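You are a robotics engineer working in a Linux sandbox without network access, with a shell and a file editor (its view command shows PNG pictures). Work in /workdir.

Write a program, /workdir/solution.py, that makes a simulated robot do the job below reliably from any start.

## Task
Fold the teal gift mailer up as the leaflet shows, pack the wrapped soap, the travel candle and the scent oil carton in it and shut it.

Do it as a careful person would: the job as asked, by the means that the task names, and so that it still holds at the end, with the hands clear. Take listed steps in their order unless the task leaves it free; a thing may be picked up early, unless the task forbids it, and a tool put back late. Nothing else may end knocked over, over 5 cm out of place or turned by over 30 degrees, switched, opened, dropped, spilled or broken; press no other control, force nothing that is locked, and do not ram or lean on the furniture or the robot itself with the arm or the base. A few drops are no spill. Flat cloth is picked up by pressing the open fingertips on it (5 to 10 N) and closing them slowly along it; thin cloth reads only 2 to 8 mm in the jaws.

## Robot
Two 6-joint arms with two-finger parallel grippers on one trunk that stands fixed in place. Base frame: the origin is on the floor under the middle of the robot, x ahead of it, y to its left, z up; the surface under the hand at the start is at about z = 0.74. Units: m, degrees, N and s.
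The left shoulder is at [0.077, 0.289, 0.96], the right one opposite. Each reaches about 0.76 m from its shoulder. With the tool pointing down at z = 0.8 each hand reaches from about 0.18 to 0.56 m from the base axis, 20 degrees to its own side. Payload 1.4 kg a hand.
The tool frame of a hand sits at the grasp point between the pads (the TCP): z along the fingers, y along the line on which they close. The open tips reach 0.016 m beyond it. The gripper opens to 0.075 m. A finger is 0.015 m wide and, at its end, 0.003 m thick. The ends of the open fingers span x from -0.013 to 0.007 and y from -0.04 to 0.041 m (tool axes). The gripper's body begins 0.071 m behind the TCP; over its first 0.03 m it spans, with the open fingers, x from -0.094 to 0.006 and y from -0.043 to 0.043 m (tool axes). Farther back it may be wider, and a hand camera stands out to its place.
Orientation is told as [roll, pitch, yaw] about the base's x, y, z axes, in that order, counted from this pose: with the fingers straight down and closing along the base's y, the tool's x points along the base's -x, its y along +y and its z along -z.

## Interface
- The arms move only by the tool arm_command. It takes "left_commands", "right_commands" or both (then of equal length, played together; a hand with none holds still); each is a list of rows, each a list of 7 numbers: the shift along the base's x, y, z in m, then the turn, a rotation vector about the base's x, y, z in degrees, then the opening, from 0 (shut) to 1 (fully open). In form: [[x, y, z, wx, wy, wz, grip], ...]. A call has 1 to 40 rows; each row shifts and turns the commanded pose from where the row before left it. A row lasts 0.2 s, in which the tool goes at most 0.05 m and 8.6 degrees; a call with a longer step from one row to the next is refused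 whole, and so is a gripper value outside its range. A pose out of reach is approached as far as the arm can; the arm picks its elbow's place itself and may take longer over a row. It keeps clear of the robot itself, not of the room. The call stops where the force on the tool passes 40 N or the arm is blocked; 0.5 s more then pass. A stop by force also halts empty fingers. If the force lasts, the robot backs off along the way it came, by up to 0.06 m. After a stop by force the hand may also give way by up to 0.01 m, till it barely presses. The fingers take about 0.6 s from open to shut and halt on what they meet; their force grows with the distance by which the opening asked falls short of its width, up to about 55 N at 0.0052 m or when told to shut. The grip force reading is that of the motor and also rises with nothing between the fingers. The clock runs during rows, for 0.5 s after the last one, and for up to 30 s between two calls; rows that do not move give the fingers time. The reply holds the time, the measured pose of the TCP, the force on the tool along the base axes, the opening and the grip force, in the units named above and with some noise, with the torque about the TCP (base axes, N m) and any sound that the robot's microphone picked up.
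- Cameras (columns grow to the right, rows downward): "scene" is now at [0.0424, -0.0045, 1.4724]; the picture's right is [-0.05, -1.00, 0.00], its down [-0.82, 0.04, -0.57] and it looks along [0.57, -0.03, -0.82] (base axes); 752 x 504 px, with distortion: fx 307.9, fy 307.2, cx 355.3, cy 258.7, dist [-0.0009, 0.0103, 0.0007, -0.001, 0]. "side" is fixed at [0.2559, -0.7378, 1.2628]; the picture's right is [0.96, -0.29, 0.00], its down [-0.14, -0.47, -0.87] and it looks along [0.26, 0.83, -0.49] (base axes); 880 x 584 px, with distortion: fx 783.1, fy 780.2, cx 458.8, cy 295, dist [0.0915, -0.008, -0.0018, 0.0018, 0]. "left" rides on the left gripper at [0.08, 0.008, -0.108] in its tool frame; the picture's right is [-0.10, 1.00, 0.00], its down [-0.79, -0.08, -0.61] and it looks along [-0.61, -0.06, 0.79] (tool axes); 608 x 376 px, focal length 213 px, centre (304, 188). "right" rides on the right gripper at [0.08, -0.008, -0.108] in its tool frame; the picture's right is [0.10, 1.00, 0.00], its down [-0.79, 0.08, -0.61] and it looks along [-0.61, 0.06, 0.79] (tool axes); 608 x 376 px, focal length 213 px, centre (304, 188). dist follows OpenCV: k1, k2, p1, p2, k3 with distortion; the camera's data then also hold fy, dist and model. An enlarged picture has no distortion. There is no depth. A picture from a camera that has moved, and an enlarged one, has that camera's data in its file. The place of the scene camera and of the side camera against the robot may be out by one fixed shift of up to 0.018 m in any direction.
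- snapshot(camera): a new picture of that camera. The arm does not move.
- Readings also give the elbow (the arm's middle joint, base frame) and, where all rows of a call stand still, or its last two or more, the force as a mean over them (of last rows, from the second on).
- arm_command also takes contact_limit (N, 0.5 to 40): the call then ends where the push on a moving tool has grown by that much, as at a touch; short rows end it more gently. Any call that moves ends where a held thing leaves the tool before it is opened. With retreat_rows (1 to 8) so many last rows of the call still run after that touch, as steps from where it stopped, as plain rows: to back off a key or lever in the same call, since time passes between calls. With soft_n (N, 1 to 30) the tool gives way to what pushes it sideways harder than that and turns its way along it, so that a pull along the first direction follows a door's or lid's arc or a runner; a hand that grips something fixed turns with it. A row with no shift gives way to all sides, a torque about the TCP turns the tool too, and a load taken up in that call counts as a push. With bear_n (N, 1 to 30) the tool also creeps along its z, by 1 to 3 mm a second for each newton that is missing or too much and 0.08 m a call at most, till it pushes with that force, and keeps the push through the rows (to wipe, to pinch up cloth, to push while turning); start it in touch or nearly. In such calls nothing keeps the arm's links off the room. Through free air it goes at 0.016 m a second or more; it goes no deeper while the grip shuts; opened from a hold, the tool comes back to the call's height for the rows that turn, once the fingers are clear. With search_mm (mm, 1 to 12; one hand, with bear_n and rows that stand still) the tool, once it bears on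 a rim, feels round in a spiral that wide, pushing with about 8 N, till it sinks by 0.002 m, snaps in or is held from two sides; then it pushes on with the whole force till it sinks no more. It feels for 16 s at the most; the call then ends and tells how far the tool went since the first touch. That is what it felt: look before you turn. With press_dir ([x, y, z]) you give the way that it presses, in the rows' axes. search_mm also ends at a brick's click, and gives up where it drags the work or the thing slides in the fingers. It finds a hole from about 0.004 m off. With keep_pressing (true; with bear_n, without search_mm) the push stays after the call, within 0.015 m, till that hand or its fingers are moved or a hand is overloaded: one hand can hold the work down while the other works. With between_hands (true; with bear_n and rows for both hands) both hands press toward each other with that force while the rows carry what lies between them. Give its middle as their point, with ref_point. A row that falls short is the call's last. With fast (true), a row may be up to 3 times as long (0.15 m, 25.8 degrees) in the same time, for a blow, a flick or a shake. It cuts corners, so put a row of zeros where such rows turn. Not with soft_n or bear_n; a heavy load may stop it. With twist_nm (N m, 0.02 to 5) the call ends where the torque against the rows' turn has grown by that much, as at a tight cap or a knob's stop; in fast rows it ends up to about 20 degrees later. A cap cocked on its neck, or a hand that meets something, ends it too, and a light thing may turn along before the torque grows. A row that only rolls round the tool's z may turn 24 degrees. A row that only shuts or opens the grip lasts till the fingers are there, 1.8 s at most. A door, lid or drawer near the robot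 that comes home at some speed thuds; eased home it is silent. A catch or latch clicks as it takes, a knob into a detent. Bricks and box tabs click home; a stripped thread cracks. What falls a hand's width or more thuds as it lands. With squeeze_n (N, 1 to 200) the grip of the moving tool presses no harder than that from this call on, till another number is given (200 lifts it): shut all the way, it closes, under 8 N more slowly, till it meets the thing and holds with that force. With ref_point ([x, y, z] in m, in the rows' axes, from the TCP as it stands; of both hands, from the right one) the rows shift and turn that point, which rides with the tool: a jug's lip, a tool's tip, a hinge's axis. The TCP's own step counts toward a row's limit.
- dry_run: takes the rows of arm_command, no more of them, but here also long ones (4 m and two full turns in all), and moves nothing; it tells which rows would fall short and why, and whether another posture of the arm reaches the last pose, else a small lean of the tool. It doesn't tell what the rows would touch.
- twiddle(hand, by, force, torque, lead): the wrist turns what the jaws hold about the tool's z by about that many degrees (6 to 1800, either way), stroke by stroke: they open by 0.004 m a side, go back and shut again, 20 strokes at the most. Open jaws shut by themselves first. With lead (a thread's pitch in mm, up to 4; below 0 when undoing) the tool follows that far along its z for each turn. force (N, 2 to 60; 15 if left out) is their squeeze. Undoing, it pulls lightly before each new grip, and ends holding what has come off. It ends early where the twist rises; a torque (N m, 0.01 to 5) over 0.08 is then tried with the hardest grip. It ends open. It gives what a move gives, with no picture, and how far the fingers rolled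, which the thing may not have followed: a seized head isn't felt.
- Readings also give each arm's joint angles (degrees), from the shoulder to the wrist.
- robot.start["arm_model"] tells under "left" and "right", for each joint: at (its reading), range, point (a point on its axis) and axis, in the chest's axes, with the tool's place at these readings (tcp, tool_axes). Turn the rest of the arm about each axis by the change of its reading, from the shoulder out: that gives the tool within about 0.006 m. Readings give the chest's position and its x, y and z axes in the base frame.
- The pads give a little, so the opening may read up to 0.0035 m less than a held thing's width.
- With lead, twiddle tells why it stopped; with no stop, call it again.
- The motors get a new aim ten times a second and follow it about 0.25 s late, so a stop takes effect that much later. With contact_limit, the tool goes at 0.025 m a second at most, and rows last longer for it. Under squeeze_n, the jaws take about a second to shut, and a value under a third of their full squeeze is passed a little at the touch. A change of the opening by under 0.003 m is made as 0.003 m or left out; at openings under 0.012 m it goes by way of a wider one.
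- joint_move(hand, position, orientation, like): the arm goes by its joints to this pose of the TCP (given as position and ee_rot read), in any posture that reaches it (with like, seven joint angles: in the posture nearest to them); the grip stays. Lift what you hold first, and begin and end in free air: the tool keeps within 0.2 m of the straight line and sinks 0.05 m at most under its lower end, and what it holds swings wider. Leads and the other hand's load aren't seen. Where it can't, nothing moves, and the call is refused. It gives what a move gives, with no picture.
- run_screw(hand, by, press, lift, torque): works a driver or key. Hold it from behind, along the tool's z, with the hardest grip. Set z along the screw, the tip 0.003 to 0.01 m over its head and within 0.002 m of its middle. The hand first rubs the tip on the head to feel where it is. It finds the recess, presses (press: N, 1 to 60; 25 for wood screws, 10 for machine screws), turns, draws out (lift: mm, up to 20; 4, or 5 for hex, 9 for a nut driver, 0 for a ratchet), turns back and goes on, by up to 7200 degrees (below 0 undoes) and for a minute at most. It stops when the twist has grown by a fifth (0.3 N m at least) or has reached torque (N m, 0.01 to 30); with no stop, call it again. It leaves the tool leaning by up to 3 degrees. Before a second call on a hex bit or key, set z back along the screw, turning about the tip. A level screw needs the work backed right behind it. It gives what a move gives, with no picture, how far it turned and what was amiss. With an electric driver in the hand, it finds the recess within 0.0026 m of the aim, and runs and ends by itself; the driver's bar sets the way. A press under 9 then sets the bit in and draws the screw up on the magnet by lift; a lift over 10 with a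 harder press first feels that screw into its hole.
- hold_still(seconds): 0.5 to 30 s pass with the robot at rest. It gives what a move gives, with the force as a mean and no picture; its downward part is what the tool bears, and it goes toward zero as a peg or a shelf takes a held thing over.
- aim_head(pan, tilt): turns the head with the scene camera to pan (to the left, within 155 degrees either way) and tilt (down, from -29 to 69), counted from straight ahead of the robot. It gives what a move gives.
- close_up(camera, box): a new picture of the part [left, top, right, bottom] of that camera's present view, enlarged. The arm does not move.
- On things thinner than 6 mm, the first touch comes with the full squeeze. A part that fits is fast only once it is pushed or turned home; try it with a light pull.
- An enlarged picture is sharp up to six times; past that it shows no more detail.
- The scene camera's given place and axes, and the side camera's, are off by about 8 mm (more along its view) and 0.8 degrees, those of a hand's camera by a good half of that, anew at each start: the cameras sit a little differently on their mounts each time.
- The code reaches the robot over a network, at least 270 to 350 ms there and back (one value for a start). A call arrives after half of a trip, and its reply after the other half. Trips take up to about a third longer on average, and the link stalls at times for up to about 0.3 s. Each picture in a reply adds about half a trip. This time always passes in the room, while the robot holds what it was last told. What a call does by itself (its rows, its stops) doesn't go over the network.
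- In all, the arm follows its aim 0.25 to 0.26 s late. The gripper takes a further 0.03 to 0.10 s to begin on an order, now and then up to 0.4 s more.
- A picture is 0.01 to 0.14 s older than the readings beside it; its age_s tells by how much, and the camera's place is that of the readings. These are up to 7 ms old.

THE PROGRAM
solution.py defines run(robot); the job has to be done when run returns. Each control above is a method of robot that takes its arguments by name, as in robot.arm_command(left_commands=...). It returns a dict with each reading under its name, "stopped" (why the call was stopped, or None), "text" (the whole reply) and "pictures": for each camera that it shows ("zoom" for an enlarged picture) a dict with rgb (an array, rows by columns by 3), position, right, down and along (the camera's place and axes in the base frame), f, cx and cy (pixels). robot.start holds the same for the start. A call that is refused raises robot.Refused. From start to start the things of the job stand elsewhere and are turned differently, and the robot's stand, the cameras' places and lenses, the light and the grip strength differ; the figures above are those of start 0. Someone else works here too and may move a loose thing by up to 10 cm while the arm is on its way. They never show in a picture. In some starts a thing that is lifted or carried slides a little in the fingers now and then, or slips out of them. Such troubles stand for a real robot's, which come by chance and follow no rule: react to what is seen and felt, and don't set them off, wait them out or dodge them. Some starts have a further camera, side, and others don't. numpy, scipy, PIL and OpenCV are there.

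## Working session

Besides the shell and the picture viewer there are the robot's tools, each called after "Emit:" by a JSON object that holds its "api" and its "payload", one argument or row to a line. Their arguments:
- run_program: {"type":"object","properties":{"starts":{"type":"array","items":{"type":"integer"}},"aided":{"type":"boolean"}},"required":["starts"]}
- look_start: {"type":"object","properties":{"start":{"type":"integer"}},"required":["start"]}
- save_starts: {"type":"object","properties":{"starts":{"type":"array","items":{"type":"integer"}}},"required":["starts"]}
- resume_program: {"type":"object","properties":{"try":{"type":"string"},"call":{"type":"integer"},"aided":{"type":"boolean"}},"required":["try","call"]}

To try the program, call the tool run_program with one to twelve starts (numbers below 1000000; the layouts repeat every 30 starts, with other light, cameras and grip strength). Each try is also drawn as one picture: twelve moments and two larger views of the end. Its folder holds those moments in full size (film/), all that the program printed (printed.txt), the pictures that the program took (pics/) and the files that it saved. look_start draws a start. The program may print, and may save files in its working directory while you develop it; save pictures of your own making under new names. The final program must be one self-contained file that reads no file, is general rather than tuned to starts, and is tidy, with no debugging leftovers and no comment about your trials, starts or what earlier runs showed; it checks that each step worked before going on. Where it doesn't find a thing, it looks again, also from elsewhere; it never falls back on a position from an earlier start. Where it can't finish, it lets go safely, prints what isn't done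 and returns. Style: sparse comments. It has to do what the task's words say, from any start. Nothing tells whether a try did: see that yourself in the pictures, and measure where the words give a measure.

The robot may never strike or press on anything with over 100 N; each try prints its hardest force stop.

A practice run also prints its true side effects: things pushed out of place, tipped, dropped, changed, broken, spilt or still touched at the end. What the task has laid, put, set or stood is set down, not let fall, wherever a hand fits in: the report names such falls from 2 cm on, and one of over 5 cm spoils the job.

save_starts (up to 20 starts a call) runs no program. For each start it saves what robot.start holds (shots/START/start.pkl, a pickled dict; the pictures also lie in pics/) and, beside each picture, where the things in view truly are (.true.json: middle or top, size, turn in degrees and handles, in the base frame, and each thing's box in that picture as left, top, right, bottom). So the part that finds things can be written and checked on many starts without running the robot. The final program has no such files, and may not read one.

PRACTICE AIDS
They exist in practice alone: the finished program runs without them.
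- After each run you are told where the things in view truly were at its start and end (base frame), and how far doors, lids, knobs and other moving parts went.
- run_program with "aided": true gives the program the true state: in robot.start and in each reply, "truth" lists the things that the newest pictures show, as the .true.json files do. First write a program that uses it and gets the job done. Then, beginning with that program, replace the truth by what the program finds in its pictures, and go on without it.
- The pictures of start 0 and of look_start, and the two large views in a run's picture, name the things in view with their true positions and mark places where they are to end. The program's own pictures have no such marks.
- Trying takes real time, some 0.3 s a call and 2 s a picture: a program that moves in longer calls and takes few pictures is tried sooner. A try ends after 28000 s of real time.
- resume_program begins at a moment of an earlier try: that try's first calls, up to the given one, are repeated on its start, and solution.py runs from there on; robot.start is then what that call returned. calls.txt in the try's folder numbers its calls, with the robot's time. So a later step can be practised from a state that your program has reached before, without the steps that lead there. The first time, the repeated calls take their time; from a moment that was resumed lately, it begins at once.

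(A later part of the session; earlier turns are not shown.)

```bash
cd /workdir && cat src/h.py
```

```text
# ---------------------------------------------------------------- making the box

# How the hand stands (lean back, lean aside, roll) at each angle of an ear, stroke by stroke.
FRONT_STROKE = [(-30, 15, 35, -60), (30, 22, 40, -60), (90, 15, 40, -60), (150, 3, 40, -60)]
FIRST_BACK_STROKE = [(-20, 12, 45, 0), (50, 20, 45, 0), (90, 20, 45, 8)]
LAST_BACK_STROKE = [(90, 35, 42, -90), (125, 32, 35, -90)]


def locked(side):
    """The creases that a finished side wall fixes."""
    return {(name, side): angle for name, angle in {**ROLL, 'front ear': 90, 'back ear': 90}.items()} | {'front': 88, 'back': 88}


class Builder(Handler):
    def __init__(self, robot):
        super().__init__(robot)
        self.pried = set()

    def pry_front(self):
        rot = self.stance(LEFT, [(0, a, -90) for a in (0, 12, -12)], (-80, 50), 27)
        self.pry(LEFT, 'front', (-108.7, 50), 60, rot, 32 if self.mailer.angles['front'] < 4 else 40)

    def scoop(self, point, roll=15.0, force=(0, 0, 0)):
        """The open left hand, lying low, with its lower fingertip at a point."""
        rot = self.mailer.rot @ slant(LEFT, 25, 22) @ turn(EZ, roll)
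        return Way(point + rot[:, 1] * FULL_GAP / 2 * np.sign(rot[2, 1]), rot, FULL_GAP, force)

    def raise_back(self):
        """Pressing the bent front flap flat tips the rest of the blank up, and a finger gets under the lid."""
        m, hands = self.mailer, self.hands
        spot, rot = m.at(-88, -30, CARD), self.stance(RIGHT, [(20, -35, 90), (30, -40, 90)], (-88, -30), 8)
        self.travel(RIGHT, pressing(spot + (10 + 40 * sin(m.angles['front'])) * EZ, rot))
        self.untouched = False
        hands.move({RIGHT: [pressing(spot, rot), pressing(spot, rot, 8)]}, step=8)
        self.travel(LEFT, self.scoop(m.at(120, 165, 17)), height=150)
        hands.move({LEFT: [self.scoop(m.at(145, 110, 17)), self.scoop(m.at(157, 85, 25))]}, step=15)
        tr(self, 'under', LEFT, RIGHT, fresh=True)  # dev
        self.lift_off(RIGHT)
        self.hold(RIGHT, (-25, -30), [(30, -35, 90), (35, -40, 90)], 16)

        def at(angle):
            normal = m.way(-sin(angle), 0, cos(angle))
            return self.scoop(m.at(54 + 104 * cos(angle), 85, 104 * sin(angle)), 0.55 * angle + 7, 2 * normal)

        hands.move({LEFT: [at(a) for a in (30, 50, 70, 90)]}, step=15, rest=1)
        tr(self, 'raised', LEFT, RIGHT, fresh=True)  # dev
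        hands.move({LEFT: [at(a) for a in (75, 60, 45, 30)] + [at(30).but(m.way(-25, 100, 30), force=0 * EZ)]}, step=20)
        self.lift_off(RIGHT, height=15)
        m.angles['back'] = 40

    def before_front(self, rest):
        """The left fingertip's path on the outside of the front wall."""
        m = self.mailer
        rot = self.stance(LEFT, [(b, 20, -90) for b in (30, 25, 20, 15)], (-112, 42))
        lean = np.degrees(np.arctan2(rot[:, 2] @ m.way(1, 0, 0), -rot[2, 2]))

        def at(angle, extra=0.0, clear=0.0):
            radius = np.interp(angle, (15, 45, 100, 140), (47, 45, 45, 43))
            clear += (54.6 - radius) * np.tan(np.radians(np.clip(100 - lean - angle, 0, 60)))
            push = (moment('front', angle, rest) + 27 * max(0, angle - 134)) / radius
            draw = push * np.interp(angle, (30, 70), (0.7, 0))
            return behind(m.folded({'front': angle}), 'front', (-54.1 - radius, 42), rot, push + extra, draw, clear)

        start = at(rest, clear=6)
        start.tip[2] = max(start.tip[2], TABLE + jut(rot, -EZ) + 2)
        self.travel(LEFT, start.but(m.way(-6, 0, 0)))
        return at

    def fold_front(self, peak=154):
        self.hold(RIGHT, (20, -35), [(10, -45, 0), (18, -45, 0), (25, -45, 0)], 22)
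        rest = self.mailer.angles['front']
        at = self.before_front(rest)
        self.sweep(LEFT, at, [*np.linspace(rest, 130, int((130 - rest) / 20) + 2), (130 + peak) / 2, peak])
        tr(self, 'peak', LEFT, RIGHT, fresh=True)  # dev
        self.hands.move({LEFT: [at(a) for a in (140, 130, 115, 100)] + [at(88, 0, 12)]}, step=15)
        self.lift_off(LEFT, height=50)
        self.lift_off(RIGHT, height=60)
        self.mailer.angles['front'] = rest_after(peak)

    def behind_lid(self, angle, extra=0.0, rest=999.0, slid=0.0):
        """The left fingertip behind the lid, with the back wall at this angle; slid takes it down onto the wall."""
        m, radius = self.mailer, 106 - 63 * slid
        toward, rise = np.interp(angle, (60, 110), (25, 10)), np.interp(angle, (60, 110), (22, 33)) + 27 * slid
        push = (moment('back', angle, rest) + 27 * max(0, angle - 134)) / radius
        return behind(m.folded({'back': angle}), 'back', (54.1 + radius, 76 - 14 * slid),
                      m.rot @ slant(LEFT, toward, rise), push + extra)

    def reach_behind_lid(self):
        start = self.behind_lid(self.mailer.angles['back'] - 14)
        self.travel(LEFT, start.but(-90 * start.rot[:, 2]))
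        self.untouched = False
        self.hands.move({LEFT: start}, step=20)

    def fold_back(self, peak=152):
        m, rest = self.mailer, self.mailer.angles['back']
        self.hold(RIGHT, (-15, -122), [(0, -40, 0), (10, -45, 0)], 22)
        self.reach_behind_lid()
        self.sweep(LEFT, lambda a, extra: self.behind_lid(a, extra, rest), np.linspace(rest, 126, 4), most=1)
        self.hands.move({LEFT: [self.behind_lid(124, 0, 68, k) for k in (0.25, 0.5, 0.75, 1)]}, step=12, rest=1)
        self.sweep(LEFT, lambda a, extra: self.behind_lid(a, extra, 68, 1), [124, 134, (134 + peak) / 2, peak])
        tr(self, 'peak', LEFT, RIGHT, fresh=True)  # dev
        ways = [self.behind_lid(a, 0, 86, 1) for a in (140, 130, 115, 100, 85)]
        self.hands.move({LEFT: ways + [ways[-1].but(m.way(25, 0, 0)), ways[-1].but(m.way(25, 120, 60))]}, step=18)
        self.lift_off(RIGHT)
        m.angles['back'] = rest_after(peak)

    def stroke_ear(self, name, stroke, peak):
        m, side = self.mailer, name[1]
        rest, (angles, *leans) = m.angles[name], np.array(stroke).T

        def at(angle, rest, clear=0.0):
            back, aside, roll = (np.interp(angle, angles, lean) for lean in leans)
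            point = (71 * np.sign(PANELS[name].outline[0, 0]), 126 * side)
            return behind(m.folded({name: angle}), name, point, m.rot @ posture(back, side * aside, side * roll),
                          moment(name, angle, rest) / 36, 0, clear)

        start, after = at(min(rest, 75) - 8, rest, clear=10), max(rest, rest_after(peak))
        self.travel(side, start.but(m.way(0, 45 * side, 45)), height=70)
        self.untouched = False
        self.hands.move({side: [start] + [at(a, rest) for a in np.arange(peak, rest - 8, -12)[::-1]]}, step=15, rest=1)
        tr(self, f'ear {peak:.0f}', side, fresh=True)  # dev
        ways = [at(after + k * (peak - after), after, c) for k, c in ((0.7, 0), (0.4, 2), (0.1, 6), (-0.1, 10))]
        self.hands.move({side: ways + [ways[-1].but(m.way(0, 55 * side, 55))]}, step=20)
        m.angles[name] = after

    def hold_panel(self, side):
        self.hold(side, (0, 125 * side), [(b, a * side, -90 * side) for b, a in ((15, 25), (20, 40))], 20)

    def fold_ears(self, side, least=82):
        angles, front, back = self.mailer.angles, ('front ear', side), ('back ear', side)
        if angles['outer', -side] < 20:
            self.hold_panel(-side)
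        else:
            self.grip_wall(-side, 12)
        if angles[back] < 25:
            self.stroke_ear(back, FIRST_BACK_STROKE, 86)
        if angles[front] < least:
            self.stroke_ear(front, FRONT_STROKE, 164)
        if angles[back] < least:
            self.stroke_ear(back, LAST_BACK_STROKE, 164)
        self.withdraw(-side)

    def square_walls(self):
        """Nudge the front and back wall upright, so that the ears lie under the side walls' tops."""
        m = self.mailer
        self.hold_panel(RIGHT)
        self.reach_behind_lid()
        ways = [self.behind_lid(a, 0, 78) for a in (80, 90, 98, 98, 88, 76, 68)]
        self.hands.move({LEFT: ways + [ways[-1].but(m.way(0, 120, 30))]}, step=15)
        self.hands.move({LEFT: Way(m.at(-110, 200, 130), m.rot @ posture(20, 20, -90))})
        at = self.before_front(m.angles['front'])
        self.hands.move({LEFT: [at(85), at(96, 1), at(96, 1), at(88), at(78, 0, 10)]}, step=8)
        self.lift_off(LEFT, RIGHT, height=50)
        m.angles.update(front=85, back=85)

    def pry_side(self, side, top=35):
        """Lift the free edge of a side panel. Beside a raised lid, the hand has to lean and keep to the front."""
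        m, name = self.mailer, ('inner', side)
        edges = ({27: (-10, 208.8), 21: (-27, 211.2), 34: (-10, 208.8), 15: (-32, 211.2)} if m.angles['back'] > 25
                 else {lean: (0, 208.8) for lean in (8, -3, 18, 28, -14)})

        def margin(option):
            hand, lean = option
            return min(self.hands.arms[hand].margin(pressing(
                m.at(edges[lean][0], y * side, z), m.rot @ turn(PANELS[name].axis, rock) @ posture(lean), 27))
                for y, z, rock in ((178, 9, 0), (174, 20, top)))

        hand, lean = first_fit([(hand, lean) for lean in edges for hand in (side, -side)], margin)
        self.pry(hand, name, edges[lean] * vec(1, side), 60, m.rot @ posture(lean), top)
        m.angles[name] = 12
        self.pried.add(side)

    def rolling(self, side, angle, lean):
        """The finger that rolls a side wall over. The angle is that of the inner wall against the table."""
        m = self.mailer
        outer, top, inner = ((name, side) for name in ('outer', 'top', 'inner'))
        first = m.angles[top] + m.angles[inner]
        wall = np.clip(angle - first - np.interp(angle - first, (0, 30), (0, 15)), m.angles[outer], 90)
        strip = np.clip(angle - wall - m.angles[inner] - 10, m.angles[top], 80)
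        shape = m.folded({outer: wall, top: strip, inner: angle - wall - strip})
        reach = np.interp(angle, (min(first, 30), 55), (38, 17))
        rot = m.rot @ posture(np.interp(angle, (55, 110), (15, lean)), side * np.interp(angle, (55, 110, 170), (45, 25, 0)))
        way = behind(shape, inner, (0, (155.1 + reach) * side), rot)
        push = np.interp(angle, (115, 130), (1.4, 4.6))
        gap = np.interp(angle, (115, 150), (0, 1)) * max(0, 110 - side * m.local(way.tip)[1])
        return way.but(side * gap / 2 * rot[:, 1], gap=gap,
                       force=push * m.way(0, -side * sin(min(angle, 180)), cos(min(angle, 180))))

    def astride(self, side, lean, gap, height, down=0.0, clear=0.0):
        """Open jaws on both sides of a side wall, the outer finger close to it."""
        m = self.mailer
        return Way(m.at(0, side * (94.6 + clear - gap / 2), height), m.rot @ posture(lean), gap, -down * EZ)

    def shearing(self, side, lean, tilt, along=-5.0, height=17.0, squeeze=36.0):
        """Jaws shut on a side wall and tilted toward the box, which drives the inner wall down."""
        m = self.mailer
        rot = m.rot @ turn(EX, side * tilt) @ posture(lean)
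        return Way(m.at(along, 85 * side, height) + side * rot[:, 1] * (4.5 * cos(tilt) + 20 * sin(tilt)), rot, 0,
                   -16 * EZ, m.way(side * squeeze * 35 * min(1, tilt / 3), 0, 0))

    def wall_lean(self, side):
        return self.easiest(side, (27, 33, 39), lambda b: [self.shearing(side, b, tilt) for tilt in (0, 17)])

    def hold_base(self, side):
        """Bear on the base, with the hand leaning between the front wall and the lid."""
        m = self.mailer
        spots = [(m.at(75 * sin(back) / cos(back) - 46, 56 * side, CARD), m.rot @ posture(back, aside * side))
                 for back, aside in ((23, 15), (19, 17), (15, 20), (32, 20))]
        self.press({side: self.easiest(side, spots, lambda spot: [pressing(*spot, 18)])}, 18)

    def shear_home(self, side, lean, squeeze):
        """With the jaws astride a rolled wall: reach down, pinch it, drive the tabs into their slots and let go."""
        m, hands, others = self.mailer, self.hands, self.hands.clicks - self.tabs[side]
        down, self.untouched = 1.0, False
        for _ in range(4):
            hands.move({side: self.astride(side, lean, 32, 21, down)}, step=6, rest=1)
            tr(self, f'down {down:.1f} {hands.gap(side):.1f}', side, fresh=True)  # dev
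            high = m.local(hands.tip(side))[2] - 21
            if high < 4:
                break
            down += 0.25 * high
        try:
            hands.move({side: [self.astride(side, lean, gap, 21, 1) for gap in (28, 24, 20, 16)]}, step=6)
            hands.move({side: self.astride(side, lean, 9, 21, 1).but(gap=0)}, squeeze_n=squeeze, rest=5)
            along, _, height = m.local(hands.tip(side))
            tr(self, f'pinched {hands.gap(side):.1f}', side, fresh=True)  # dev
            if not 6 < hands.gap(side) < 14:
                raise Halted('the side wall is not in the jaws')
            m.angles.update(locked(side))
            if hands.tip(-side)[2] < TABLE + 50:
                self.park(-side)
            for tilt in (0, 9, 14, 18, 22):
                hands.move({side: self.shearing(side, lean, tilt, along, height, squeeze)}, step=5, rest=1)
                tr(self, f'tilt {tilt} {hands.gap(side):.1f}', side, fresh=True)  # dev
                if hands.clicks - others >= 2:
                    break
        finally:
            self.tabs[side] = hands.clicks - others
        if not self.tabs[side]:
            # A wall that has not locked springs against the jaws, and would take the box up with them.
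            tilt = 0
            hands.move({side: self.shearing(side, lean, 0, along, height).but(force=-3 * EZ)}, step=5)
            self.hold_base(-side)
        loose = self.shearing(side, lean, tilt, along, height, 0).but(force=-2 * EZ)
        hands.move({side: [loose.but(gap=gap) for gap in (0, 14 + tilt, 18 + tilt)] + [
            self.astride(side, lean, *step) for step in ((36, 30, 0, 6), (44, 60, 0, 12), (60, 125, 0, 15))]},
            step=12, squeeze_n=200)

    def roll_over(self, side, lean):
        """Get a fingertip under the pried edge and roll the side panel up and over."""
        m, hands, first = self.mailer, self.hands, self.mailer.rolled(side)
        start = self.rolling(side, first, lean).but(force=0 * EZ)
        if first < 30:
            start.tip = m.at(0, 197 * side, jut(start.rot, -EZ))
            outside = start.but(m.way(0, 22 * side, 0))
            self.travel(side, outside.but(7 * EZ))
            hands.move({side: outside.but(-6 * EZ)}, step=6, rest=1)
            say('   table', hands.tip(side)[2] - start.tip[2])  # dev
            start.tip[2] = outside.tip[2] = min(hands.tip(side)[2], start.tip[2] + 5) + 2.5
            hands.move({side: [outside.but(4 * EZ), outside, start]}, step=10)
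            tr(self, 'under', side)  # dev
        else:
            self.travel(side, start.but(m.way(0, 25 * side * sin(first), -25 * cos(first))), height=130)
            hands.move({side: start}, step=10)
        self.pried.discard(side)
        hands.move({side: [self.rolling(side, a, lean) for a in np.arange(195, first + 4, -7.8)[::-1]]}, step=15)
        tr(self, 'rolled', side, fresh=True)  # dev
        if m.local(hands.tip(side))[2] < 43:
            raise Halted('the side panel has not come along')

    def roll_again(self, side, lean):
        """Raise a curled side panel that has sprung back with the outer finger, and bend it in with the inner one."""
        m, first = self.mailer, self.mailer.angles['outer', side]

        def at(wall, tilt, gap, down=0.0, clear=0.0):
            rot = m.rot @ turn(EX, -side * tilt) @ posture(lean * (1 - tilt / 100))
            way = behind(m.folded({('outer', side): wall}), ('outer', side), (0, 136 * side), rot, 2 * (not clear), 0, clear)
            return way.but(-side * gap / 2 * rot[:, 1], gap=gap, force=way.force - down * EZ)

        start = at(first, 47, 75, clear=10)
        self.travel(side, start.but(-60 * start.rot[:, 2]), height=150)
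        self.hands.move({side: [start] + [at(a, 47, np.interp(a, (60, 90), (75, 62))) for a in np.linspace(first, 90, 5)]
                         + [at(90, 30, 50, 1), at(90, 15, 42, 3), at(90, 5, 38, 4)]}, step=10)

    def roll_side(self, side):
        m, lean = self.mailer, self.wall_lean(side)
        self.hold_base(-side)
        if m.angles['top', side] + m.angles['inner', side] < 65:
            self.roll_over(side, lean)
            self.hands.move({side: self.astride(side, lean, 36, 44, 2, 8)}, step=5)
        else:
            self.roll_again(side, lean)
        tr(self, 'bent', side, fresh=True)  # dev
        self.hands.move({side: self.astride(side, lean, 33, 33, 2, 1)}, step=5)
        self.shear_home(side, lean, 36)

    def seat_side(self, side):
        """Another go at the tabs of a wall that stands but has not clicked home."""
        lean = self.wall_lean(side)
        self.travel(side, self.astride(side, lean, 32, 80, 0, 10), height=110)
        self.hands.move({side: self.astride(side, lean, 32, 30, 0, 10)}, step=12)
        self.shear_home(side, lean, 55)
```

```bash
cd /workdir && cat src/j.py src/k.py src/dev.py
```

```text
# ---------------------------------------------------------------- shutting

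# How the hand stands (swing toward the robot, rise over the table) at each angle of a wing.
WING_STROKE = [(0, 32, 32), (35, 55, 34), (62, 70, 33), (90, 62, 32), (120, 55, 30), (160, 55, 28)]
# Tucking in: the angles of the lid and the flap, the hand's lean, the far finger's room, the push along X and down.
TUCKING = [(50, 80, 25, 16, 1.0, 0.5), (52, 92, 28, 12, 1.9, 0.8), (53, 102, 30, 7, 2.8, 1.0), (55, 110, 31, 2, 3.1, 1.1),
           (59, 112, 33, 0, 2.9, 1.4), (64, 112, 35, 0, 2.6, 1.7), (68, 110, 35, 0, 2.4, 2.0), (71, 107, 33, 0, 2.0, 2.2)]


class Closer(Packer):
    catching = ()  # the wings that may have kept the lid from going down
    lid_down = False  # a fingertip has felt the lid lie on the box
    nudge = 0  # how much farther in the tuck flap is to be pushed than planned

    def steady_box(self, side, force=16):
        """A fingertip bears on the narrow top of a side wall, out of the lid's way."""
        m, hands, spot = self.mailer, self.hands, vec(-12, 90 * side, 57)
        way = pressing(m.at(*spot), self.stance(side, [(back, 30 * side) for back in (28, 36)], spot[:2], force + 2, 57))
        self.travel(side, way.but(10 * EZ))
        aim = way
        for _ in range(5):
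            hands.move({side: [aim.but(6 * EZ), aim.but(-3 * EZ)]}, step=6, rest=1)
            off = (hands.tip(side) - way.tip) @ m.way(0, 1, 0)
            tr(self, f'landed {off:.1f}', side)  # dev
            if abs(off) < 2:
                break
            aim = aim.but(m.way(0, -0.8 * off, 0))
        hands.move({side: [aim.but(force=-share * force * EZ) for share in (0.35, 0.7, 1)]}, rest=1)
        tr(self, 'bearing', side)  # dev
        high = hands.tip(side)[2] - way.tip[2]
        if abs(high) > 8:
            raise Halted('the finger is not on the wall')
        hands.arms[side].shift = hands.arms[side].shift - 0.7 * (high - 1) * EZ

    def at_wing(self, side, angle, rest, clear=0.0):
        """A finger behind a wing: at first its side takes the wing's edge, later its tip pushes on."""
        name, (angles, *leans) = ('wing', side), np.array(WING_STROKE).T
        toward, rise = (np.interp(angle, angles, lean) for lean in leans)
        m, overlap = self.mailer, np.interp(angle, (0, 70, 120, 160), (11, 8, 9, 12))
        shape = m.folded({name: angle, 'lid': m.angles['lid'] + np.interp(angle, (0, 70, 100, 160), (0, 2, 0, -8))})
        return behind(shape, name, (160, (128.3 - overlap) * side), m.rot @ slant(side, toward, rise),
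                      moment(name, angle, rest) / np.interp(angle, (50, 75, 130), (48, 35, 45)), 0,
                      clear + overlap * np.tan(np.radians(max(0, toward - angle))))

    def fold_wing(self, side, peak=178):
        m, rest = self.mailer, self.mailer.angles['wing', side]
        self.steady_box(-side)
        start = self.at_wing(side, rest - 8, rest, clear=10)
        self.travel(side, start.but(m.way(0, 55 * side, 25)), height=130)
        self.hands.move({side: start}, step=20)
        if self.follow(side, [self.at_wing(side, a, rest) for a in np.arange(peak, rest + 5, -20)[::-1]], 2.5) > 16:
            raise Halted('the wing does not go round')
        tr(self, 'peak', side, -side, fresh=True)  # dev
        ways = [self.at_wing(side, angle, 100, clear) for angle, clear in ((150, 0), (125, 0), (100, 3), (80, 10))]
        self.hands.move({side: ways + [ways[-1].but(m.way(-20, 70 * side, 30))]}, step=10)
        self.withdraw(-side)
        m.angles['wing', side], self.catching = 97, [s for s in self.catching if s != side]

    def best_hand(self, asides, ways):
        """The hand, and its lean to its own side, that get through ways(lean) most easily."""
        return max(((side, side * aside) for side in SIDES for aside in asides),
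                   key=lambda option: min(*map(self.hands.arms[option[0]].margin, ways(option[1])), 20 - abs(option[1]) / 6))

    def on_tuck(self, lid, angle, aside, gap=0.0, push=0.0, lid_rest=0.0):
        """Jaws astride the tuck flap, come from its free edge."""
        m, side = self.mailer, np.sign(aside)
        axes, shift = m.folded({'lid': lid, 'tuck': angle}).frames()['tuck']
        rot = axes @ turn(EY, 90) @ posture(0, aside, -90 * side)
        return Way(axes @ vec(226.3, 25 * side, CARD / 2) + shift, rot, gap,
                   (push + moment('lid', -lid, -lid_rest)) / 104 * m.way(cos(lid), 0, sin(lid)), m.way(0, -push, 0))

    def fold_tuck(self, peak=126, back=-42):
        """Crease the tuck flap, bending the lid back as far as the wrist needs it."""
        m, hands, lid, rest = self.mailer, self.hands, self.mailer.angles['lid'], self.mailer.angles['tuck']
        side, aside = self.best_hand((30, 42, 54), lambda a: [self.on_tuck(lid, rest, a), self.on_tuck(back, peak, a, push=160)])
        after, lid_after = max(rest, rest_after(peak)), -rest_after(-back)
        self.steady_box(-side)
        around = self.on_tuck(lid, rest, aside, gap=60, lid_rest=lid)
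        self.travel(side, around.but(m.way(0, 85 * side, 5)), height=150)
        hands.move({side: around}, step=15)
        hands.move({side: around.but(gap=0)}, squeeze_n=30, rest=5)
        tr(self, f'astride {hands.gap(side):.1f}', side, -side, fresh=True)  # dev
        if not 1 < hands.gap(side) < 6:
            raise Halted('the tuck flap is not in the jaws')
        hands.move({side: [self.on_tuck(b, a, aside, push=moment('tuck', a, rest))
                           for b, a in np.linspace((lid, rest), (back, peak), 7)[1:]]}, step=10, rest=2)
        tr(self, f'tuck {hands.gap(side):.1f}', side, fresh=True)  # dev
        ways = [self.on_tuck(b, a, aside, 0, moment('tuck', a, after), lid_after)
                for b, a in np.linspace((back, peak), (lid_after, after), 4)]
        hands.move({side: ways}, step=12)
        tr(self, 'eased', side, fresh=True)  # dev
        around = ways[-1].but(gap=40)
        hands.move({side: [around] * 3 + [around.but(m.way(0, 100 * side, 5))]}, step=15, squeeze_n=200)
        self.withdraw(-side)
        m.angles.update(lid=lid_after, tuck=after)

    def fork(self, lean):
        """The left hand's axes with its jaws along X, come from the left."""
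        return self.mailer.rot @ turn(EY, -lean) @ posture(0, 42, -90)

    def on_lid(self, lid, force=0.0, lean=-10, gap=42, reach=71):
        """The far fingertip on the lid."""
        rot = self.fork(lean)
        way = behind(self.mailer.folded({'back': 90, 'lid': lid}), 'lid', (108.7 + reach, -22), rot, force)
        return way.but(-gap / 2 * rot[:, 1], gap=gap, moment=np.cross(gap / 2 * rot[:, 1], way.force))

    def crease_lid(self, peak=78):
        """Bend the lid well down with the tuck flap still outside. It comes back half way, and is pliant from then on."""
        m, rest = self.mailer, self.mailer.angles['lid']
        self.steady_box(RIGHT, 21)

        def at(lid, rest=rest):
            return self.on_lid(lid, moment('lid', lid, rest) / 72, lean=6, gap=0, reach=81)

        self.travel(LEFT, at(rest - 16).but(m.way(0, 150, 0)), height=130)
        self.hands.move({LEFT: at(rest - 16)}, step=20)
        if self.follow(LEFT, [at(lid) for lid in np.arange(peak, rest + 4, -14)[::-1]], 3, 0.07) > 16:
            self.catching = SIDES
            raise Halted('the lid does not go down')
        self.hands.move({LEFT: [at(lid, 42) for lid in (62, 48, 34, 22)] + [at(22).but(70 * EZ, force=0 * EZ)]}, step=15)
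        self.withdraw(RIGHT)
        m.angles['lid'] = 42

    def over_corner(self, lid, tuck, lean, room, along=0.0, down=0.0, reach=36):
        """The near fingertip on the tuck flap and the far one over the lid."""
        m, rot = self.mailer, self.fork(lean)
        axes, shift = m.folded({'back': 90, 'lid': lid, 'tuck': tuck}).frames()['tuck']
        gap = min(64, (reach * sin(tuck) + 2) / cos(lid - lean) + room)
        return pressing(axes @ vec(212.3 + reach, -22, 0) + shift, rot).but(
            gap / 2 * rot[:, 1], gap=gap, force=m.way(along, 0, -down))

    def press_home(self):
        m, hands = self.mailer, self.hands
        hands.move({LEFT: [self.on_lid(91, force) for force in (7, 12, 17)]}, step=8, rest=1)
        tr(self, f'pressed {hands.tip(LEFT)[2] - self.on_lid(91).tip[2]:.1f}', LEFT, RIGHT, fresh=True)  # dev
        self.lid_down = hands.tip(LEFT)[2] < self.on_lid(85).tip[2]
        self.lift_off(LEFT, height=70)
        m.angles.update(lid=90, tuck=88)

    def tuck_in(self):
        """Bring the lid down with the tuck flap bent in, so that it passes inside the front wall."""
        m, hands, rest = self.mailer, self.hands, self.mailer.angles['tuck']
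        self.steady_box(RIGHT, 21)
        start = self.over_corner(m.angles['lid'] + m.angles['back'] - 90, rest, 22, 28)
        self.travel(LEFT, start.but(14 * EZ), height=170)
        ways = [self.over_corner(*step).but(m.way(self.nudge * (step[1] > 100), 0, 0)) for step in TUCKING if step[1] > rest + 4]
        if self.follow(LEFT, ways, 3, 0.06, near=4) > 10:
            way = Way(*hands.pose(LEFT), 66)
            self.nudge += -4 if m.local(way.tip)[0] > m.local(ways[-1].tip)[0] + 6 else 3
            hands.move({LEFT: [way.but(m.way(-10, 0, 0))] * 3}, step=8)
            raise Halted('the tuck flap does not go in')
        for step in ((72, 4, 14), (75, 4.5, -10)):
            hands.move({LEFT: self.on_lid(*step)}, step=8, rest=1)
            tr(self, f'over {step}', LEFT, RIGHT, fresh=True)  # dev
        self.press_home()
        self.withdraw(RIGHT)

    def press_lid(self):
        self.travel(LEFT, self.on_lid(80).but(35 * EZ), height=150)
        self.press_home()

    def look_at_lid(self):
        """From above, a shut lid has the outline of a half open one, so the right hand looks at it from aside."""
        m = self.mailer
        poses = [m.rot @ slant(RIGHT, toward, rise) for rise in (26, 34) for toward in (35, 20, 50)]
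        self.travel(RIGHT, self.easiest(RIGHT, [Way(m.at(0, 0, 60) - rot @ vec(-20, 0, 210), rot, FULL_GAP)
                                                for rot in poses], lambda way: [way]), height=150)
        view = self.hand_view(RIGHT)
        self.park(RIGHT)
        dev_keep(self, view, m, m, ['lid', 'tuck'])  # dev
        m.angles['lid'], m.angles['tuck'] = read_lid(m, view)
        say('  lid', m.angles['lid'], m.angles['tuck'])  # dev

# ---------------------------------------------------------------- the job

# Places that suit the arms: y, then x and heading.
FOLDING_PLACES = [(90, 413, 5), (150, 415, 7), (200, 408, 11), (240, 397, 14), (280, 388, 18)]
LAST_WALL_PLACES = [(90, 424, 2), (200, 424, 5)]
PACKING_PLACES = [(40, 415, 0), (200, 420, 4)]


class Job(Closer):
    def folding_steps(self):
        m, angles = self.mailer, self.mailer.angles
        for side in (RIGHT, LEFT):
            if self.tabs[side] == 1:
                yield 2, None, self.seat_side, side
        if all(self.tabs.values()):
            return
        places = LAST_WALL_PLACES if self.tabs[RIGHT] else FOLDING_PLACES
        if self.route(places, 16):
            yield 4, None, self.slide, places, 16
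        for side in SIDES:
            if not self.tabs[side] and m.rolled(side) < (6 if side in self.pried else 22):
                yield 6, 'a side wall does not come up', self.pry_side, side
        if angles['front'] < (17 if angles['back'] < 25 else 13):
            yield 5, 'the front wall does not come up', self.pry_front
        if angles['back'] < 25:
            yield 4, 'the back wall does not come up', self.raise_back
        for name, fold in (('front', self.fold_front), ('back', self.fold_back)):
            if angles[name] < 68:
                yield 4, f'the {name} wall does not stay up', fold
        for side in (RIGHT, LEFT):
            if self.tabs[side]:
                continue
            if m.rolled(side) > 250:
                yield 3, 'a side wall does not lock', self.seat_side, side
            least = min(angles['front ear', side], angles['back ear', side])
            if least < 82 and angles['outer', side] < 20:
                yield (2, None, self.fold_ears, side) if least > 70 else (5, 'an ear does not stay in', self.fold_ears, side)
            if min(angles['front'], angles['back']) < 81 and side == RIGHT:
                yield 2, None, self.square_walls
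            yield 5, 'a side wall does not lock', self.roll_side, side

    def packing_steps(self):
        if self.route(PACKING_PLACES, 45):
            yield 2, None, self.slide, PACKING_PLACES, 45
        self.find_goods()
        shoulder = self.hands.arms[RIGHT].points[0]
        for good in sorted(self.goods, key=lambda g: (not g.round, np.linalg.norm(g.foot - shoulder))):
            if not self.packed(good):
                yield 7, f'the {good.name} is not in the box', self.pack, good

    def closing_steps(self):
        angles = self.mailer.angles
        if angles['lid'] > 20:
            self.look_at_lid()
        if angles['lid'] < 12 and self.route(PACKING_PLACES, 45, slack=5):
            yield 3, None, self.slide, PACKING_PLACES, 45
        if angles['tuck'] < 55 and angles['lid'] + angles['tuck'] < 95:
            yield 3, None, self.fold_tuck
        if angles['lid'] < 28:
            for side in (RIGHT, LEFT):
                if angles['wing', side] < 86 or side in self.catching:
                    yield 5, 'a wing does not stay in' if angles['wing', side] < 75 else None, self.fold_wing, side
            yield 4, None, self.crease_lid
        if angles['lid'] < 61:
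            yield 5, 'the lid does not shut', self.tuck_in
        if angles['lid'] < 80 or not self.lid_down:
            yield 3, 'the lid does not stay shut', self.press_lid

    def slide(self, ideal, room):
        route = self.route(ideal, room)
        say('   route', route[0], route[-1], len(route))  # dev
        if self.mailer.rolled(RIGHT) > 250:
            self.slide_box(route)
        else:
            self.slide_blank(route)

    def work(self, steps):
        """Do the first step that is wanted and has tries left, look, and go on till none is wanted.
        A step is its number of tries, what is wrong if they fail (None if it can be left), and what to call."""
        tries = Counter()
        for _ in range(80):
            before, self.untouched = self.mailer.folded({}), True
            try:
                for most, fault, action, *args in steps():
                    key = action.__name__, repr(args)
                    if tries[key] < most:
                        break
                    if fault:
                        raise GiveUp(fault)
                else:
                    return
                tries[key] += 1
                dev_step(self, key, tries[key])  # dev
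                action(*args)
                self.park(*SIDES)
            except Halted as why:
                say('   HALTED', why)  # dev
                self.get_clear()
            self.look(before)
        raise GiveUp('the work does not get on')


def run(robot):
    robot = Counted(robot)  # dev
    job = Job(robot)
    left = [('folded', job.folding_steps), ('packed', job.packing_steps), ('shut', job.closing_steps)]
    try:
        job.calibrate()
        job.look(job.mailer)
        while left:
            job.work(left[0][1])
            left.pop(0)
        print('The mailer is folded, packed and shut.')
    except (GiveUp, robot.Refused) as why:
        job.get_clear()
        print(f"Not done: the mailer is not {', not '.join(name for name, _ in left)} ({why}).")
    dev_end(job)  # dev
# ======== dev harness
import pickle, os, glob, time
np.set_printoptions(suppress=True, precision=1, linewidth=220)
def say(*a): print(*[round(float(x),1) if isinstance(x,(float,np.floating)) else x for x in a])
class Counted:
    def __init__(s,robot,n=0): s._r=robot; s.start=robot.start; s.Refused=robot.Refused; s.n=n; s.truth={t['name']:t for t in robot.start.get('truth',[])}; s.clock=0; s.last={}
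    def __getattr__(s,k):
        f=getattr(s._r,k)
        def g(**kw):
            s.n+=1; r=f(**kw); s.clock=r.get('clock',s.clock); s.last=r
            s.truth.update({t['name']:t for t in r.get('truth',[])})
            odd=[f'{a}: {v}'[:200] for a,v in r.items() if a not in ('stopped','text','clock','chest position','chest axes','head pan, tilt','truth','pictures') and not a.startswith(('left_','right_')) and 'joints allow' not in a and 'stops so far' not in a and not a.startswith('stopped')]
            pass
            if (odd or r.get('stopped')) and k not in('dry_run','snapshot','close_up'): print('  !',s.n,k,r.get('stopped'),odd)
            return r
        return g
def plain(o): return {k:v for k,v in vars(o).items() if k not in('robot','hands','arms','scene','mailer','rgb','teal','card','colours','table','goods','last_look')}
def ck(j,name):
    st={k:v for k,v in j.hands.state.items() if k!='pictures'}
    pickle.dump(dict(n=j.robot.n,job=plain(j),hands={**plain(j.hands),'state':st,'goals':{s:vars(w) for s,w in j.hands.goals.items()}},arms={s:plain(a) for s,a in j.hands.arms.items()},scene=plain(j.scene),mailer=plain(j.mailer),table=plain(j.table),goods=[plain(g) for g in getattr(j,'goods',[])],truth=j.robot.truth),open(f'ck_{name}.pkl','wb'))
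    print(f'== {name} call {j.robot.n} t={j.robot.clock:.0f}')
def new(cls,d): o=cls.__new__(cls); vars(o).update(d); return o
def resume(robot,cls,tr,name):
    d=pickle.load(open(f'/workdir/runs/{tr}/ck_{name}.pkl','rb')); r=Counted(robot,d['n']); r.truth={**d['truth'],**r.truth}
    j=new(cls,d['job']); j.robot=r; j.hands=new(Hands,d['hands']); j.hands.robot=r; vars(j.hands).setdefault('goals',{}); j.hands.arms={s:new(Arm,a) for s,a in d['arms'].items()}
    for a in j.hands.arms.values(): a.limits=np.maximum(a.range.T+[[2],[-2]],vec(-180,-180,STRAIGHT_ELBOW,-180,-180,-180))
    j.hands.goals={s:new(Way,w) for s,w in j.hands.goals.items()}
    vars(j).setdefault('tabs',{1:0,-1:0}); vars(j).setdefault('pried',set()); j.scene=new(View,d['scene']); j.mailer=new(Mailer,d['mailer'])
    if 'table' in d: j.table=new(Table,d['table'])
    if d.get('goods'): j.goods=[new(Good,g) for g in d['goods']]
    return j
TN={'front':'front wall','back':'back wall','lid':'lid','tuck':'tuck flap'}
for _s in SIDES:
    for _a,_b in (('front ear','front ear'),('back ear','back ear'),('outer','outer wall'),('top','wall top'),('inner','inner wall'),('wing','lid wing')): TN[_a,_s]=NAME[_s]+' '+_b
def short(n): return n if isinstance(n,str) else NAME[n[1]][0].upper()+''.join(w[:2] for w in n[0].split())
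def true_angles(j): return {k:j.robot.truth['teal gift mailer '+v]['now'] for k,v in TN.items() if 'teal gift mailer '+v in j.robot.truth}
def true_place(j):
    m=j.robot.truth['teal gift mailer']; return vec(1e3*m['centre'][0],1e3*m['centre'][1],m['yaw']+90)
def fmt(a): return ' '.join(f'{short(k)}={v:.0f}' for k,v in a.items() if abs(v)>1.6)
from scipy.spatial import cKDTree
def hand_cloud(gap):
    P=[]
    for s in np.r_[0:30:3,30:82:5]:
        x0=np.interp(s,[0,47,70],[-8,-48,-94]); y1=np.interp(s,[0,26,69],[2.2,7,24.5])
        for x in np.linspace(x0,6.5,max(3,int((6.5-x0)/5))):
            for y in (0,y1): P+=[(x,gap/2+y,16-s),(x,-gap/2-y,16-s)]
    for s in (81,98,115):
        for x in np.linspace(-97,7,12):
            for y in np.linspace(-43,43,10): P.append((x,y,16-s))
    for s in range(115,270,12):
        for a in range(0,360,20): P.append((-44+(30 if s<210 else 42)*cos(a),(30 if s<210 else 42)*sin(a),16-s))
    for k in np.linspace(0,1,8): P+=[(7+70*k,y,16-112-25*k) for y in(-10,10)]
    for x in (72,92,112):
        for y in(-24,0,24):
            for s in(120,140,160): P.append((x,y,16-s))
    return np.array(P)-TIP
def cloud(w): return hand_cloud(w.gap)@w.rot.T+w.tip
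def hand_gap(a,b): return cKDTree(cloud(a)).query(cloud(b))[0].min()
def panel_gaps(w,m,below=8,smin=0):
    C=cloud(w); C=C[-(C-w.tip)@w.rot[:,2]>=smin]; out={}
    for n,(R,t) in m.frames().items():
        p=PANELS[n]; L=(C-t)@R; d=np.hypot(np.maximum((L[:,:2]@p.normals.T-p.limits).max(1),0),np.maximum(abs(L[:,2]-CARD/2)-CARD/2,0))
        if d.min()<below: out[short(n)]=(round(float(d.min()),1),int(-(C[d.argmin()]-w.tip)@w.rot[:,2]))
    return out
def now(j,s): return Way(*j.hands.pose(s),j.hands.gap(s))
VERBOSE=[1]; SHOWN={}
def news(j):
    a=true_angles(j); out={k:v for k,v in a.items() if abs(v-SHOWN.get(k,0))>0.8}; SHOWN.update(out)
    return ' '.join(f'{short(k)}={v:.0f}' for k,v in out.items())
def tr(j,tag,*sides,fresh=False):
    if not VERBOSE[0]: return
    m=j.mailer; h=j.hands; hg=hand_gap(*[Way(*h.told[s],h.gaps[s]) for s in SIDES])
    if fresh and j.robot.truth: j.picture_of(m)
    print(' ',tag,' '.join(f'{NAME[s][0]}:{m.local(h.tip(s)).round()} F{h.force(s)@m.rot}' for s in sides),'|',news(j),'|',true_place(j) if j.robot.truth and fresh else '',f'HANDS {hg:.0f}' if hg<40 else '')
def trace(j,tag,side,way):
    if VERBOSE[0]>1: tr(j,f'{tag} lag {(way.tip-j.hands.tip(side))@j.mailer.rot}',side,fresh=VERBOSE[0]>2)
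def true_good(j,g):
    t=j.robot.truth[g.name]; off=j.offset
    g.foot=vec(1e3*t['centre'][0]+off[0],1e3*t['centre'][1]+off[1],1e3*t['foot_top_z'][0]); g.heading=t['yaw']+off[2]
STOP=[None]; CHEAT=[0]; TRIES=[99]
class Stop(Exception): pass
LOUD={}
def dev_step(j,key,n):
    if LOUD: VERBOSE[0]=LOUD.get(key[0],1)
    if n>=TRIES[0]: raise Stop()
    name=key[0]+''.join(c for c in key[1][:24] if c.isalpha() or c=='-')[:8]+str(n)
    if name==STOP[0]: ck(j,name); raise Stop()
    ck(j,name)
def fresh_angles(j):
    seen={t['name'] for t in j.robot.last.get('truth',[])}
    return {k:v for k,v in true_angles(j).items() if 'teal gift mailer '+TN[k] in seen}
def dev_keep(j,view,m,before,creases):
    d=dict(view=plain(view),rgb=view.rgb.astype('uint8'),place=m.place.copy(),prior=dict(m.angles),before=dict(before.angles),creases=creases)
    if j.robot.truth: d.update(true=true_angles(j),fresh=list(fresh_angles(j)),true_place=true_place(j))
    pickle.dump(d,open(f'look_{j.robot.n:03d}.pkl','wb'))
SEEN={}
def dev_seen(j,m,view,share,count):
    ch={k:v for k,v in m.angles.items() if abs(v-SEEN.get(k,0))>2.5}; SEEN.update(ch)
    out=f'  look {j.robot.n} {m.place} {share:.2f}/{count} '+' '.join(f'{short(k)}={v:.0f}' for k,v in ch.items())
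    if j.robot.truth:
        ta=fresh_angles(j); bad={k:v for k,v in ta.items() if abs(v-m.angles[k])>3}
        out+=f' | off {m.place-true_place(j)} '+' '.join(f'{short(k)} {m.angles[k]:.0f}!={v:.0f}' for k,v in bad.items())
        if CHEAT[0]: m.angles.update({k:v for k,v in ta.items() if abs(v-m.angles[k])>CHEAT[0]})
    print(out)
def skeleton(j,s,w):
    a=j.hands.arms[s]; q=a.aim(w)[0]; _,_,J,P=a.true(q); ax=J[3:].T
    seg=[(P[2]+30*EZ,P[3]),(P[3]-25*ax[3],P[3]+25*ax[3]),(P[3],P[4]),(P[4]-40*ax[4],P[4]+25*ax[4]),(P[5],w.tip+w.rot@vec(-42,0,-125))]
    return np.vstack([np.linspace(p,r,10) for p,r in seg])
def arm_gap(j,wl,wr):
    A,B=skeleton(j,LEFT,wl),skeleton(j,RIGHT,wr); D=np.linalg.norm(A[:,None]-B[None],axis=2)-76; i,k=np.unravel_index(D.argmin(),D.shape)
    x=min(cKDTree(A).query(cloud(wr))[0].min(),cKDTree(B).query(cloud(wl))[0].min())-38
    return f'{D.min():.0f}({i/10:.1f},{k/10:.1f})/{x:.0f}/{hand_gap(wl,wr):.0f}'
def wrist_gaps(j,s,w,m,below=20):
    C=skeleton(j,s,w)[10:40]; out={}
    for n,(R,t) in m.frames().items():
        p=PANELS[n]; L=(C-t)@R; d=np.hypot(np.maximum((L[:,:2]@p.normals.T-p.limits).max(1),0),abs(L[:,2]))-38
        if d.min()<below: out['w'+short(n)]=round(float(d.min()))
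    return out
def goods_truth(j): return {n:t for n,t in j.robot.truth.items() if 'mailer ' not in n}
def dev_found(j,v,missing):
    pickle.dump(dict(view=plain(v),rgb=v.rgb.astype('uint8'),truth=goods_truth(j),place=j.mailer.place),open(f'goods_{j.robot.n:03d}.pkl','wb'))
    out=[]
    for g in j.goods:
        if g in missing: out.append('MISSING'); continue
        t=j.robot.truth.get(g.name); o=f'{j.mailer.local(g.foot).round()}/{wrap(g.heading-j.mailer.place[2],180):.0f}'
        if t:
            tm=Mailer(true_place(j)); o+=f" err{(j.mailer.local(g.foot)-tm.local(vec(*(1e3*np.array(t['centre'][:2])),1e3*t['foot_top_z'][0]))).round()}"+(f" TILT{t['tilt']}" if t['tilt']>3 else '')
        out.append(o)
    print('  goods',*out)
def dev_hand(j,g):
    v=j.hand_view(RIGHT)
    pickle.dump(dict(view=plain(v),rgb=v.rgb.astype('uint8'),truth=goods_truth(j),good=plain(g)),open(f'hand_{j.robot.n:03d}.pkl','wb'))
def dev_film(j):
    try: j.robot.snapshot(camera='side')
    except Exception as e: pass

def dev_end(j):
    if j.mailer is not None: ck(j,'end')
    if j.robot.truth: print('END',fmt(true_angles(j)))
```

```bash
cd /workdir && grep -n -A32 '== tuck_in1' runs/081_start68/printed.txt | cut -c1-330; ls runs/081_start68
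```

```text
134:== tuck_in1 call 426 t=952
135-  landed 1.7 r:[-10. -88.  61.] F[ 0.6  0.7 -1.5] | back=91 lid=41 |  
136-  bearing r:[-12. -86.  60.] F[ -0.9  -1.7 -19.5] |  |  
137-  ! 443 arm_command stopped in row 5 (left hand): the held thing left the tool; the commanded pose is now the measured one []
138-  ! 444 arm_command stopped in row 17 (right hand): the force on the tool passed its limit at 145 N (the readings are from after the stop); the commanded pose is now the measured one []
139-   HALTED stopped in row 17 (right hand): the force on the tool passed its limit at 145 N (the readings are from after the stop); the commanded pose is now the measured one
140-  look 449 [439.   43.3   0.3] 0.40/127 lid=37 tuck=52 | off [17.  -0.7  0.3] Lin 100!=96
141-  look 451 [439.2  43.3   0.3] 0.40/125  | off [17.2 -0.7  0.3] Lin 100!=96
142-  look 453 [439.1  43.3   0.3] 0.41/129  | off [17.1 -0.7  0.3] Lin 100!=96
143-  lid 81.7 88
144-== press_lid1 call 457 t=1008
145-  pressed 1.1 l:[-46. -13.  65.] F[ -0.8  -1.8 -18.6] r:[-192. -461.  178.] F[ 0.3 -0.   1.2] | lid=92 tuck=88 | [422.  44.   0.] 
146-  look 464 [438.8  43.3   0.3] 0.35/88 lid=90 tuck=88 | off [16.8 -0.7  0.3] Lin 100!=96
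147-  look 466 [438.8  43.2   0.3] 0.40/127 lid=37 tuck=57 | off [16.8 -0.8  0.3] Lin 100!=96
148-  look 468 [438.8  43.3   0.3] 0.42/133  | off [16.8 -0.7  0.3] Lin 100!=96
149-  lid 90.2 92
150-The mailer is folded, packed and shut.
151-== end call 472 t=1035
152-END front=89 back=91 lid=92 tuck=88 Lfrea=90 Lbaea=90 Lou=90 Lto=83 Lin=96 Lwi=92 Rfrea=90 Rbaea=90 Rou=90 Rto=80 Rin=99 Rwi=94
calls.txt
ck_crease_lid1.pkl
ck_end.pkl
ck_fold_back1.pkl
ck_fold_ears-1.pkl
ck_fold_ears1.pkl
ck_fold_front1.pkl
ck_fold_tuck1.pkl
ck_fold_wing-1.pkl
ck_fold_wing1.pkl
ck_packscentoil1.pkl
ck_packscentoil2.pkl
ck_packtravelca1.pkl
ck_packwrappeds1.pkl
ck_press_lid1.pkl
ck_pry_front1.pkl
ck_pry_front2.pkl
ck_pry_side-1.pkl
ck_pry_side1.pkl
ck_raise_back1.pkl
ck_roll_side-1.pkl
ck_roll_side1.pkl
ck_slide1.pkl
ck_slide2.pkl
ck_square_walls1.pkl
ck_square_walls2.pkl
ck_tuck_in1.pkl
film
film.png
goods_269.pkl
goods_285.pkl
goods_301.pkl
goods_307.pkl
goods_323.pkl
hand_273.pkl
hand_289.pkl
hand_311.pkl
look_033.pkl
look_042.pkl
look_050.pkl
look_058.pkl
look_066.pkl
look_074.pkl
look_089.pkl
look_098.pkl
look_117.pkl
look_135.pkl
look_154.pkl
look_167.pkl
look_180.pkl
look_210.pkl
look_231.pkl
look_259.pkl
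look_268.pkl
look_284.pkl
look_300.pkl
look_306.pkl
look_322.pkl
look_340.pkl
look_371.pkl
look_396.pkl
look_422.pkl
look_426.pkl
look_449.pkl
look_451.pkl
look_453.pkl
look_457.pkl
look_464.pkl
look_466.pkl
look_468.pkl
look_472.pkl
pics
printed.txt
solution.py
```

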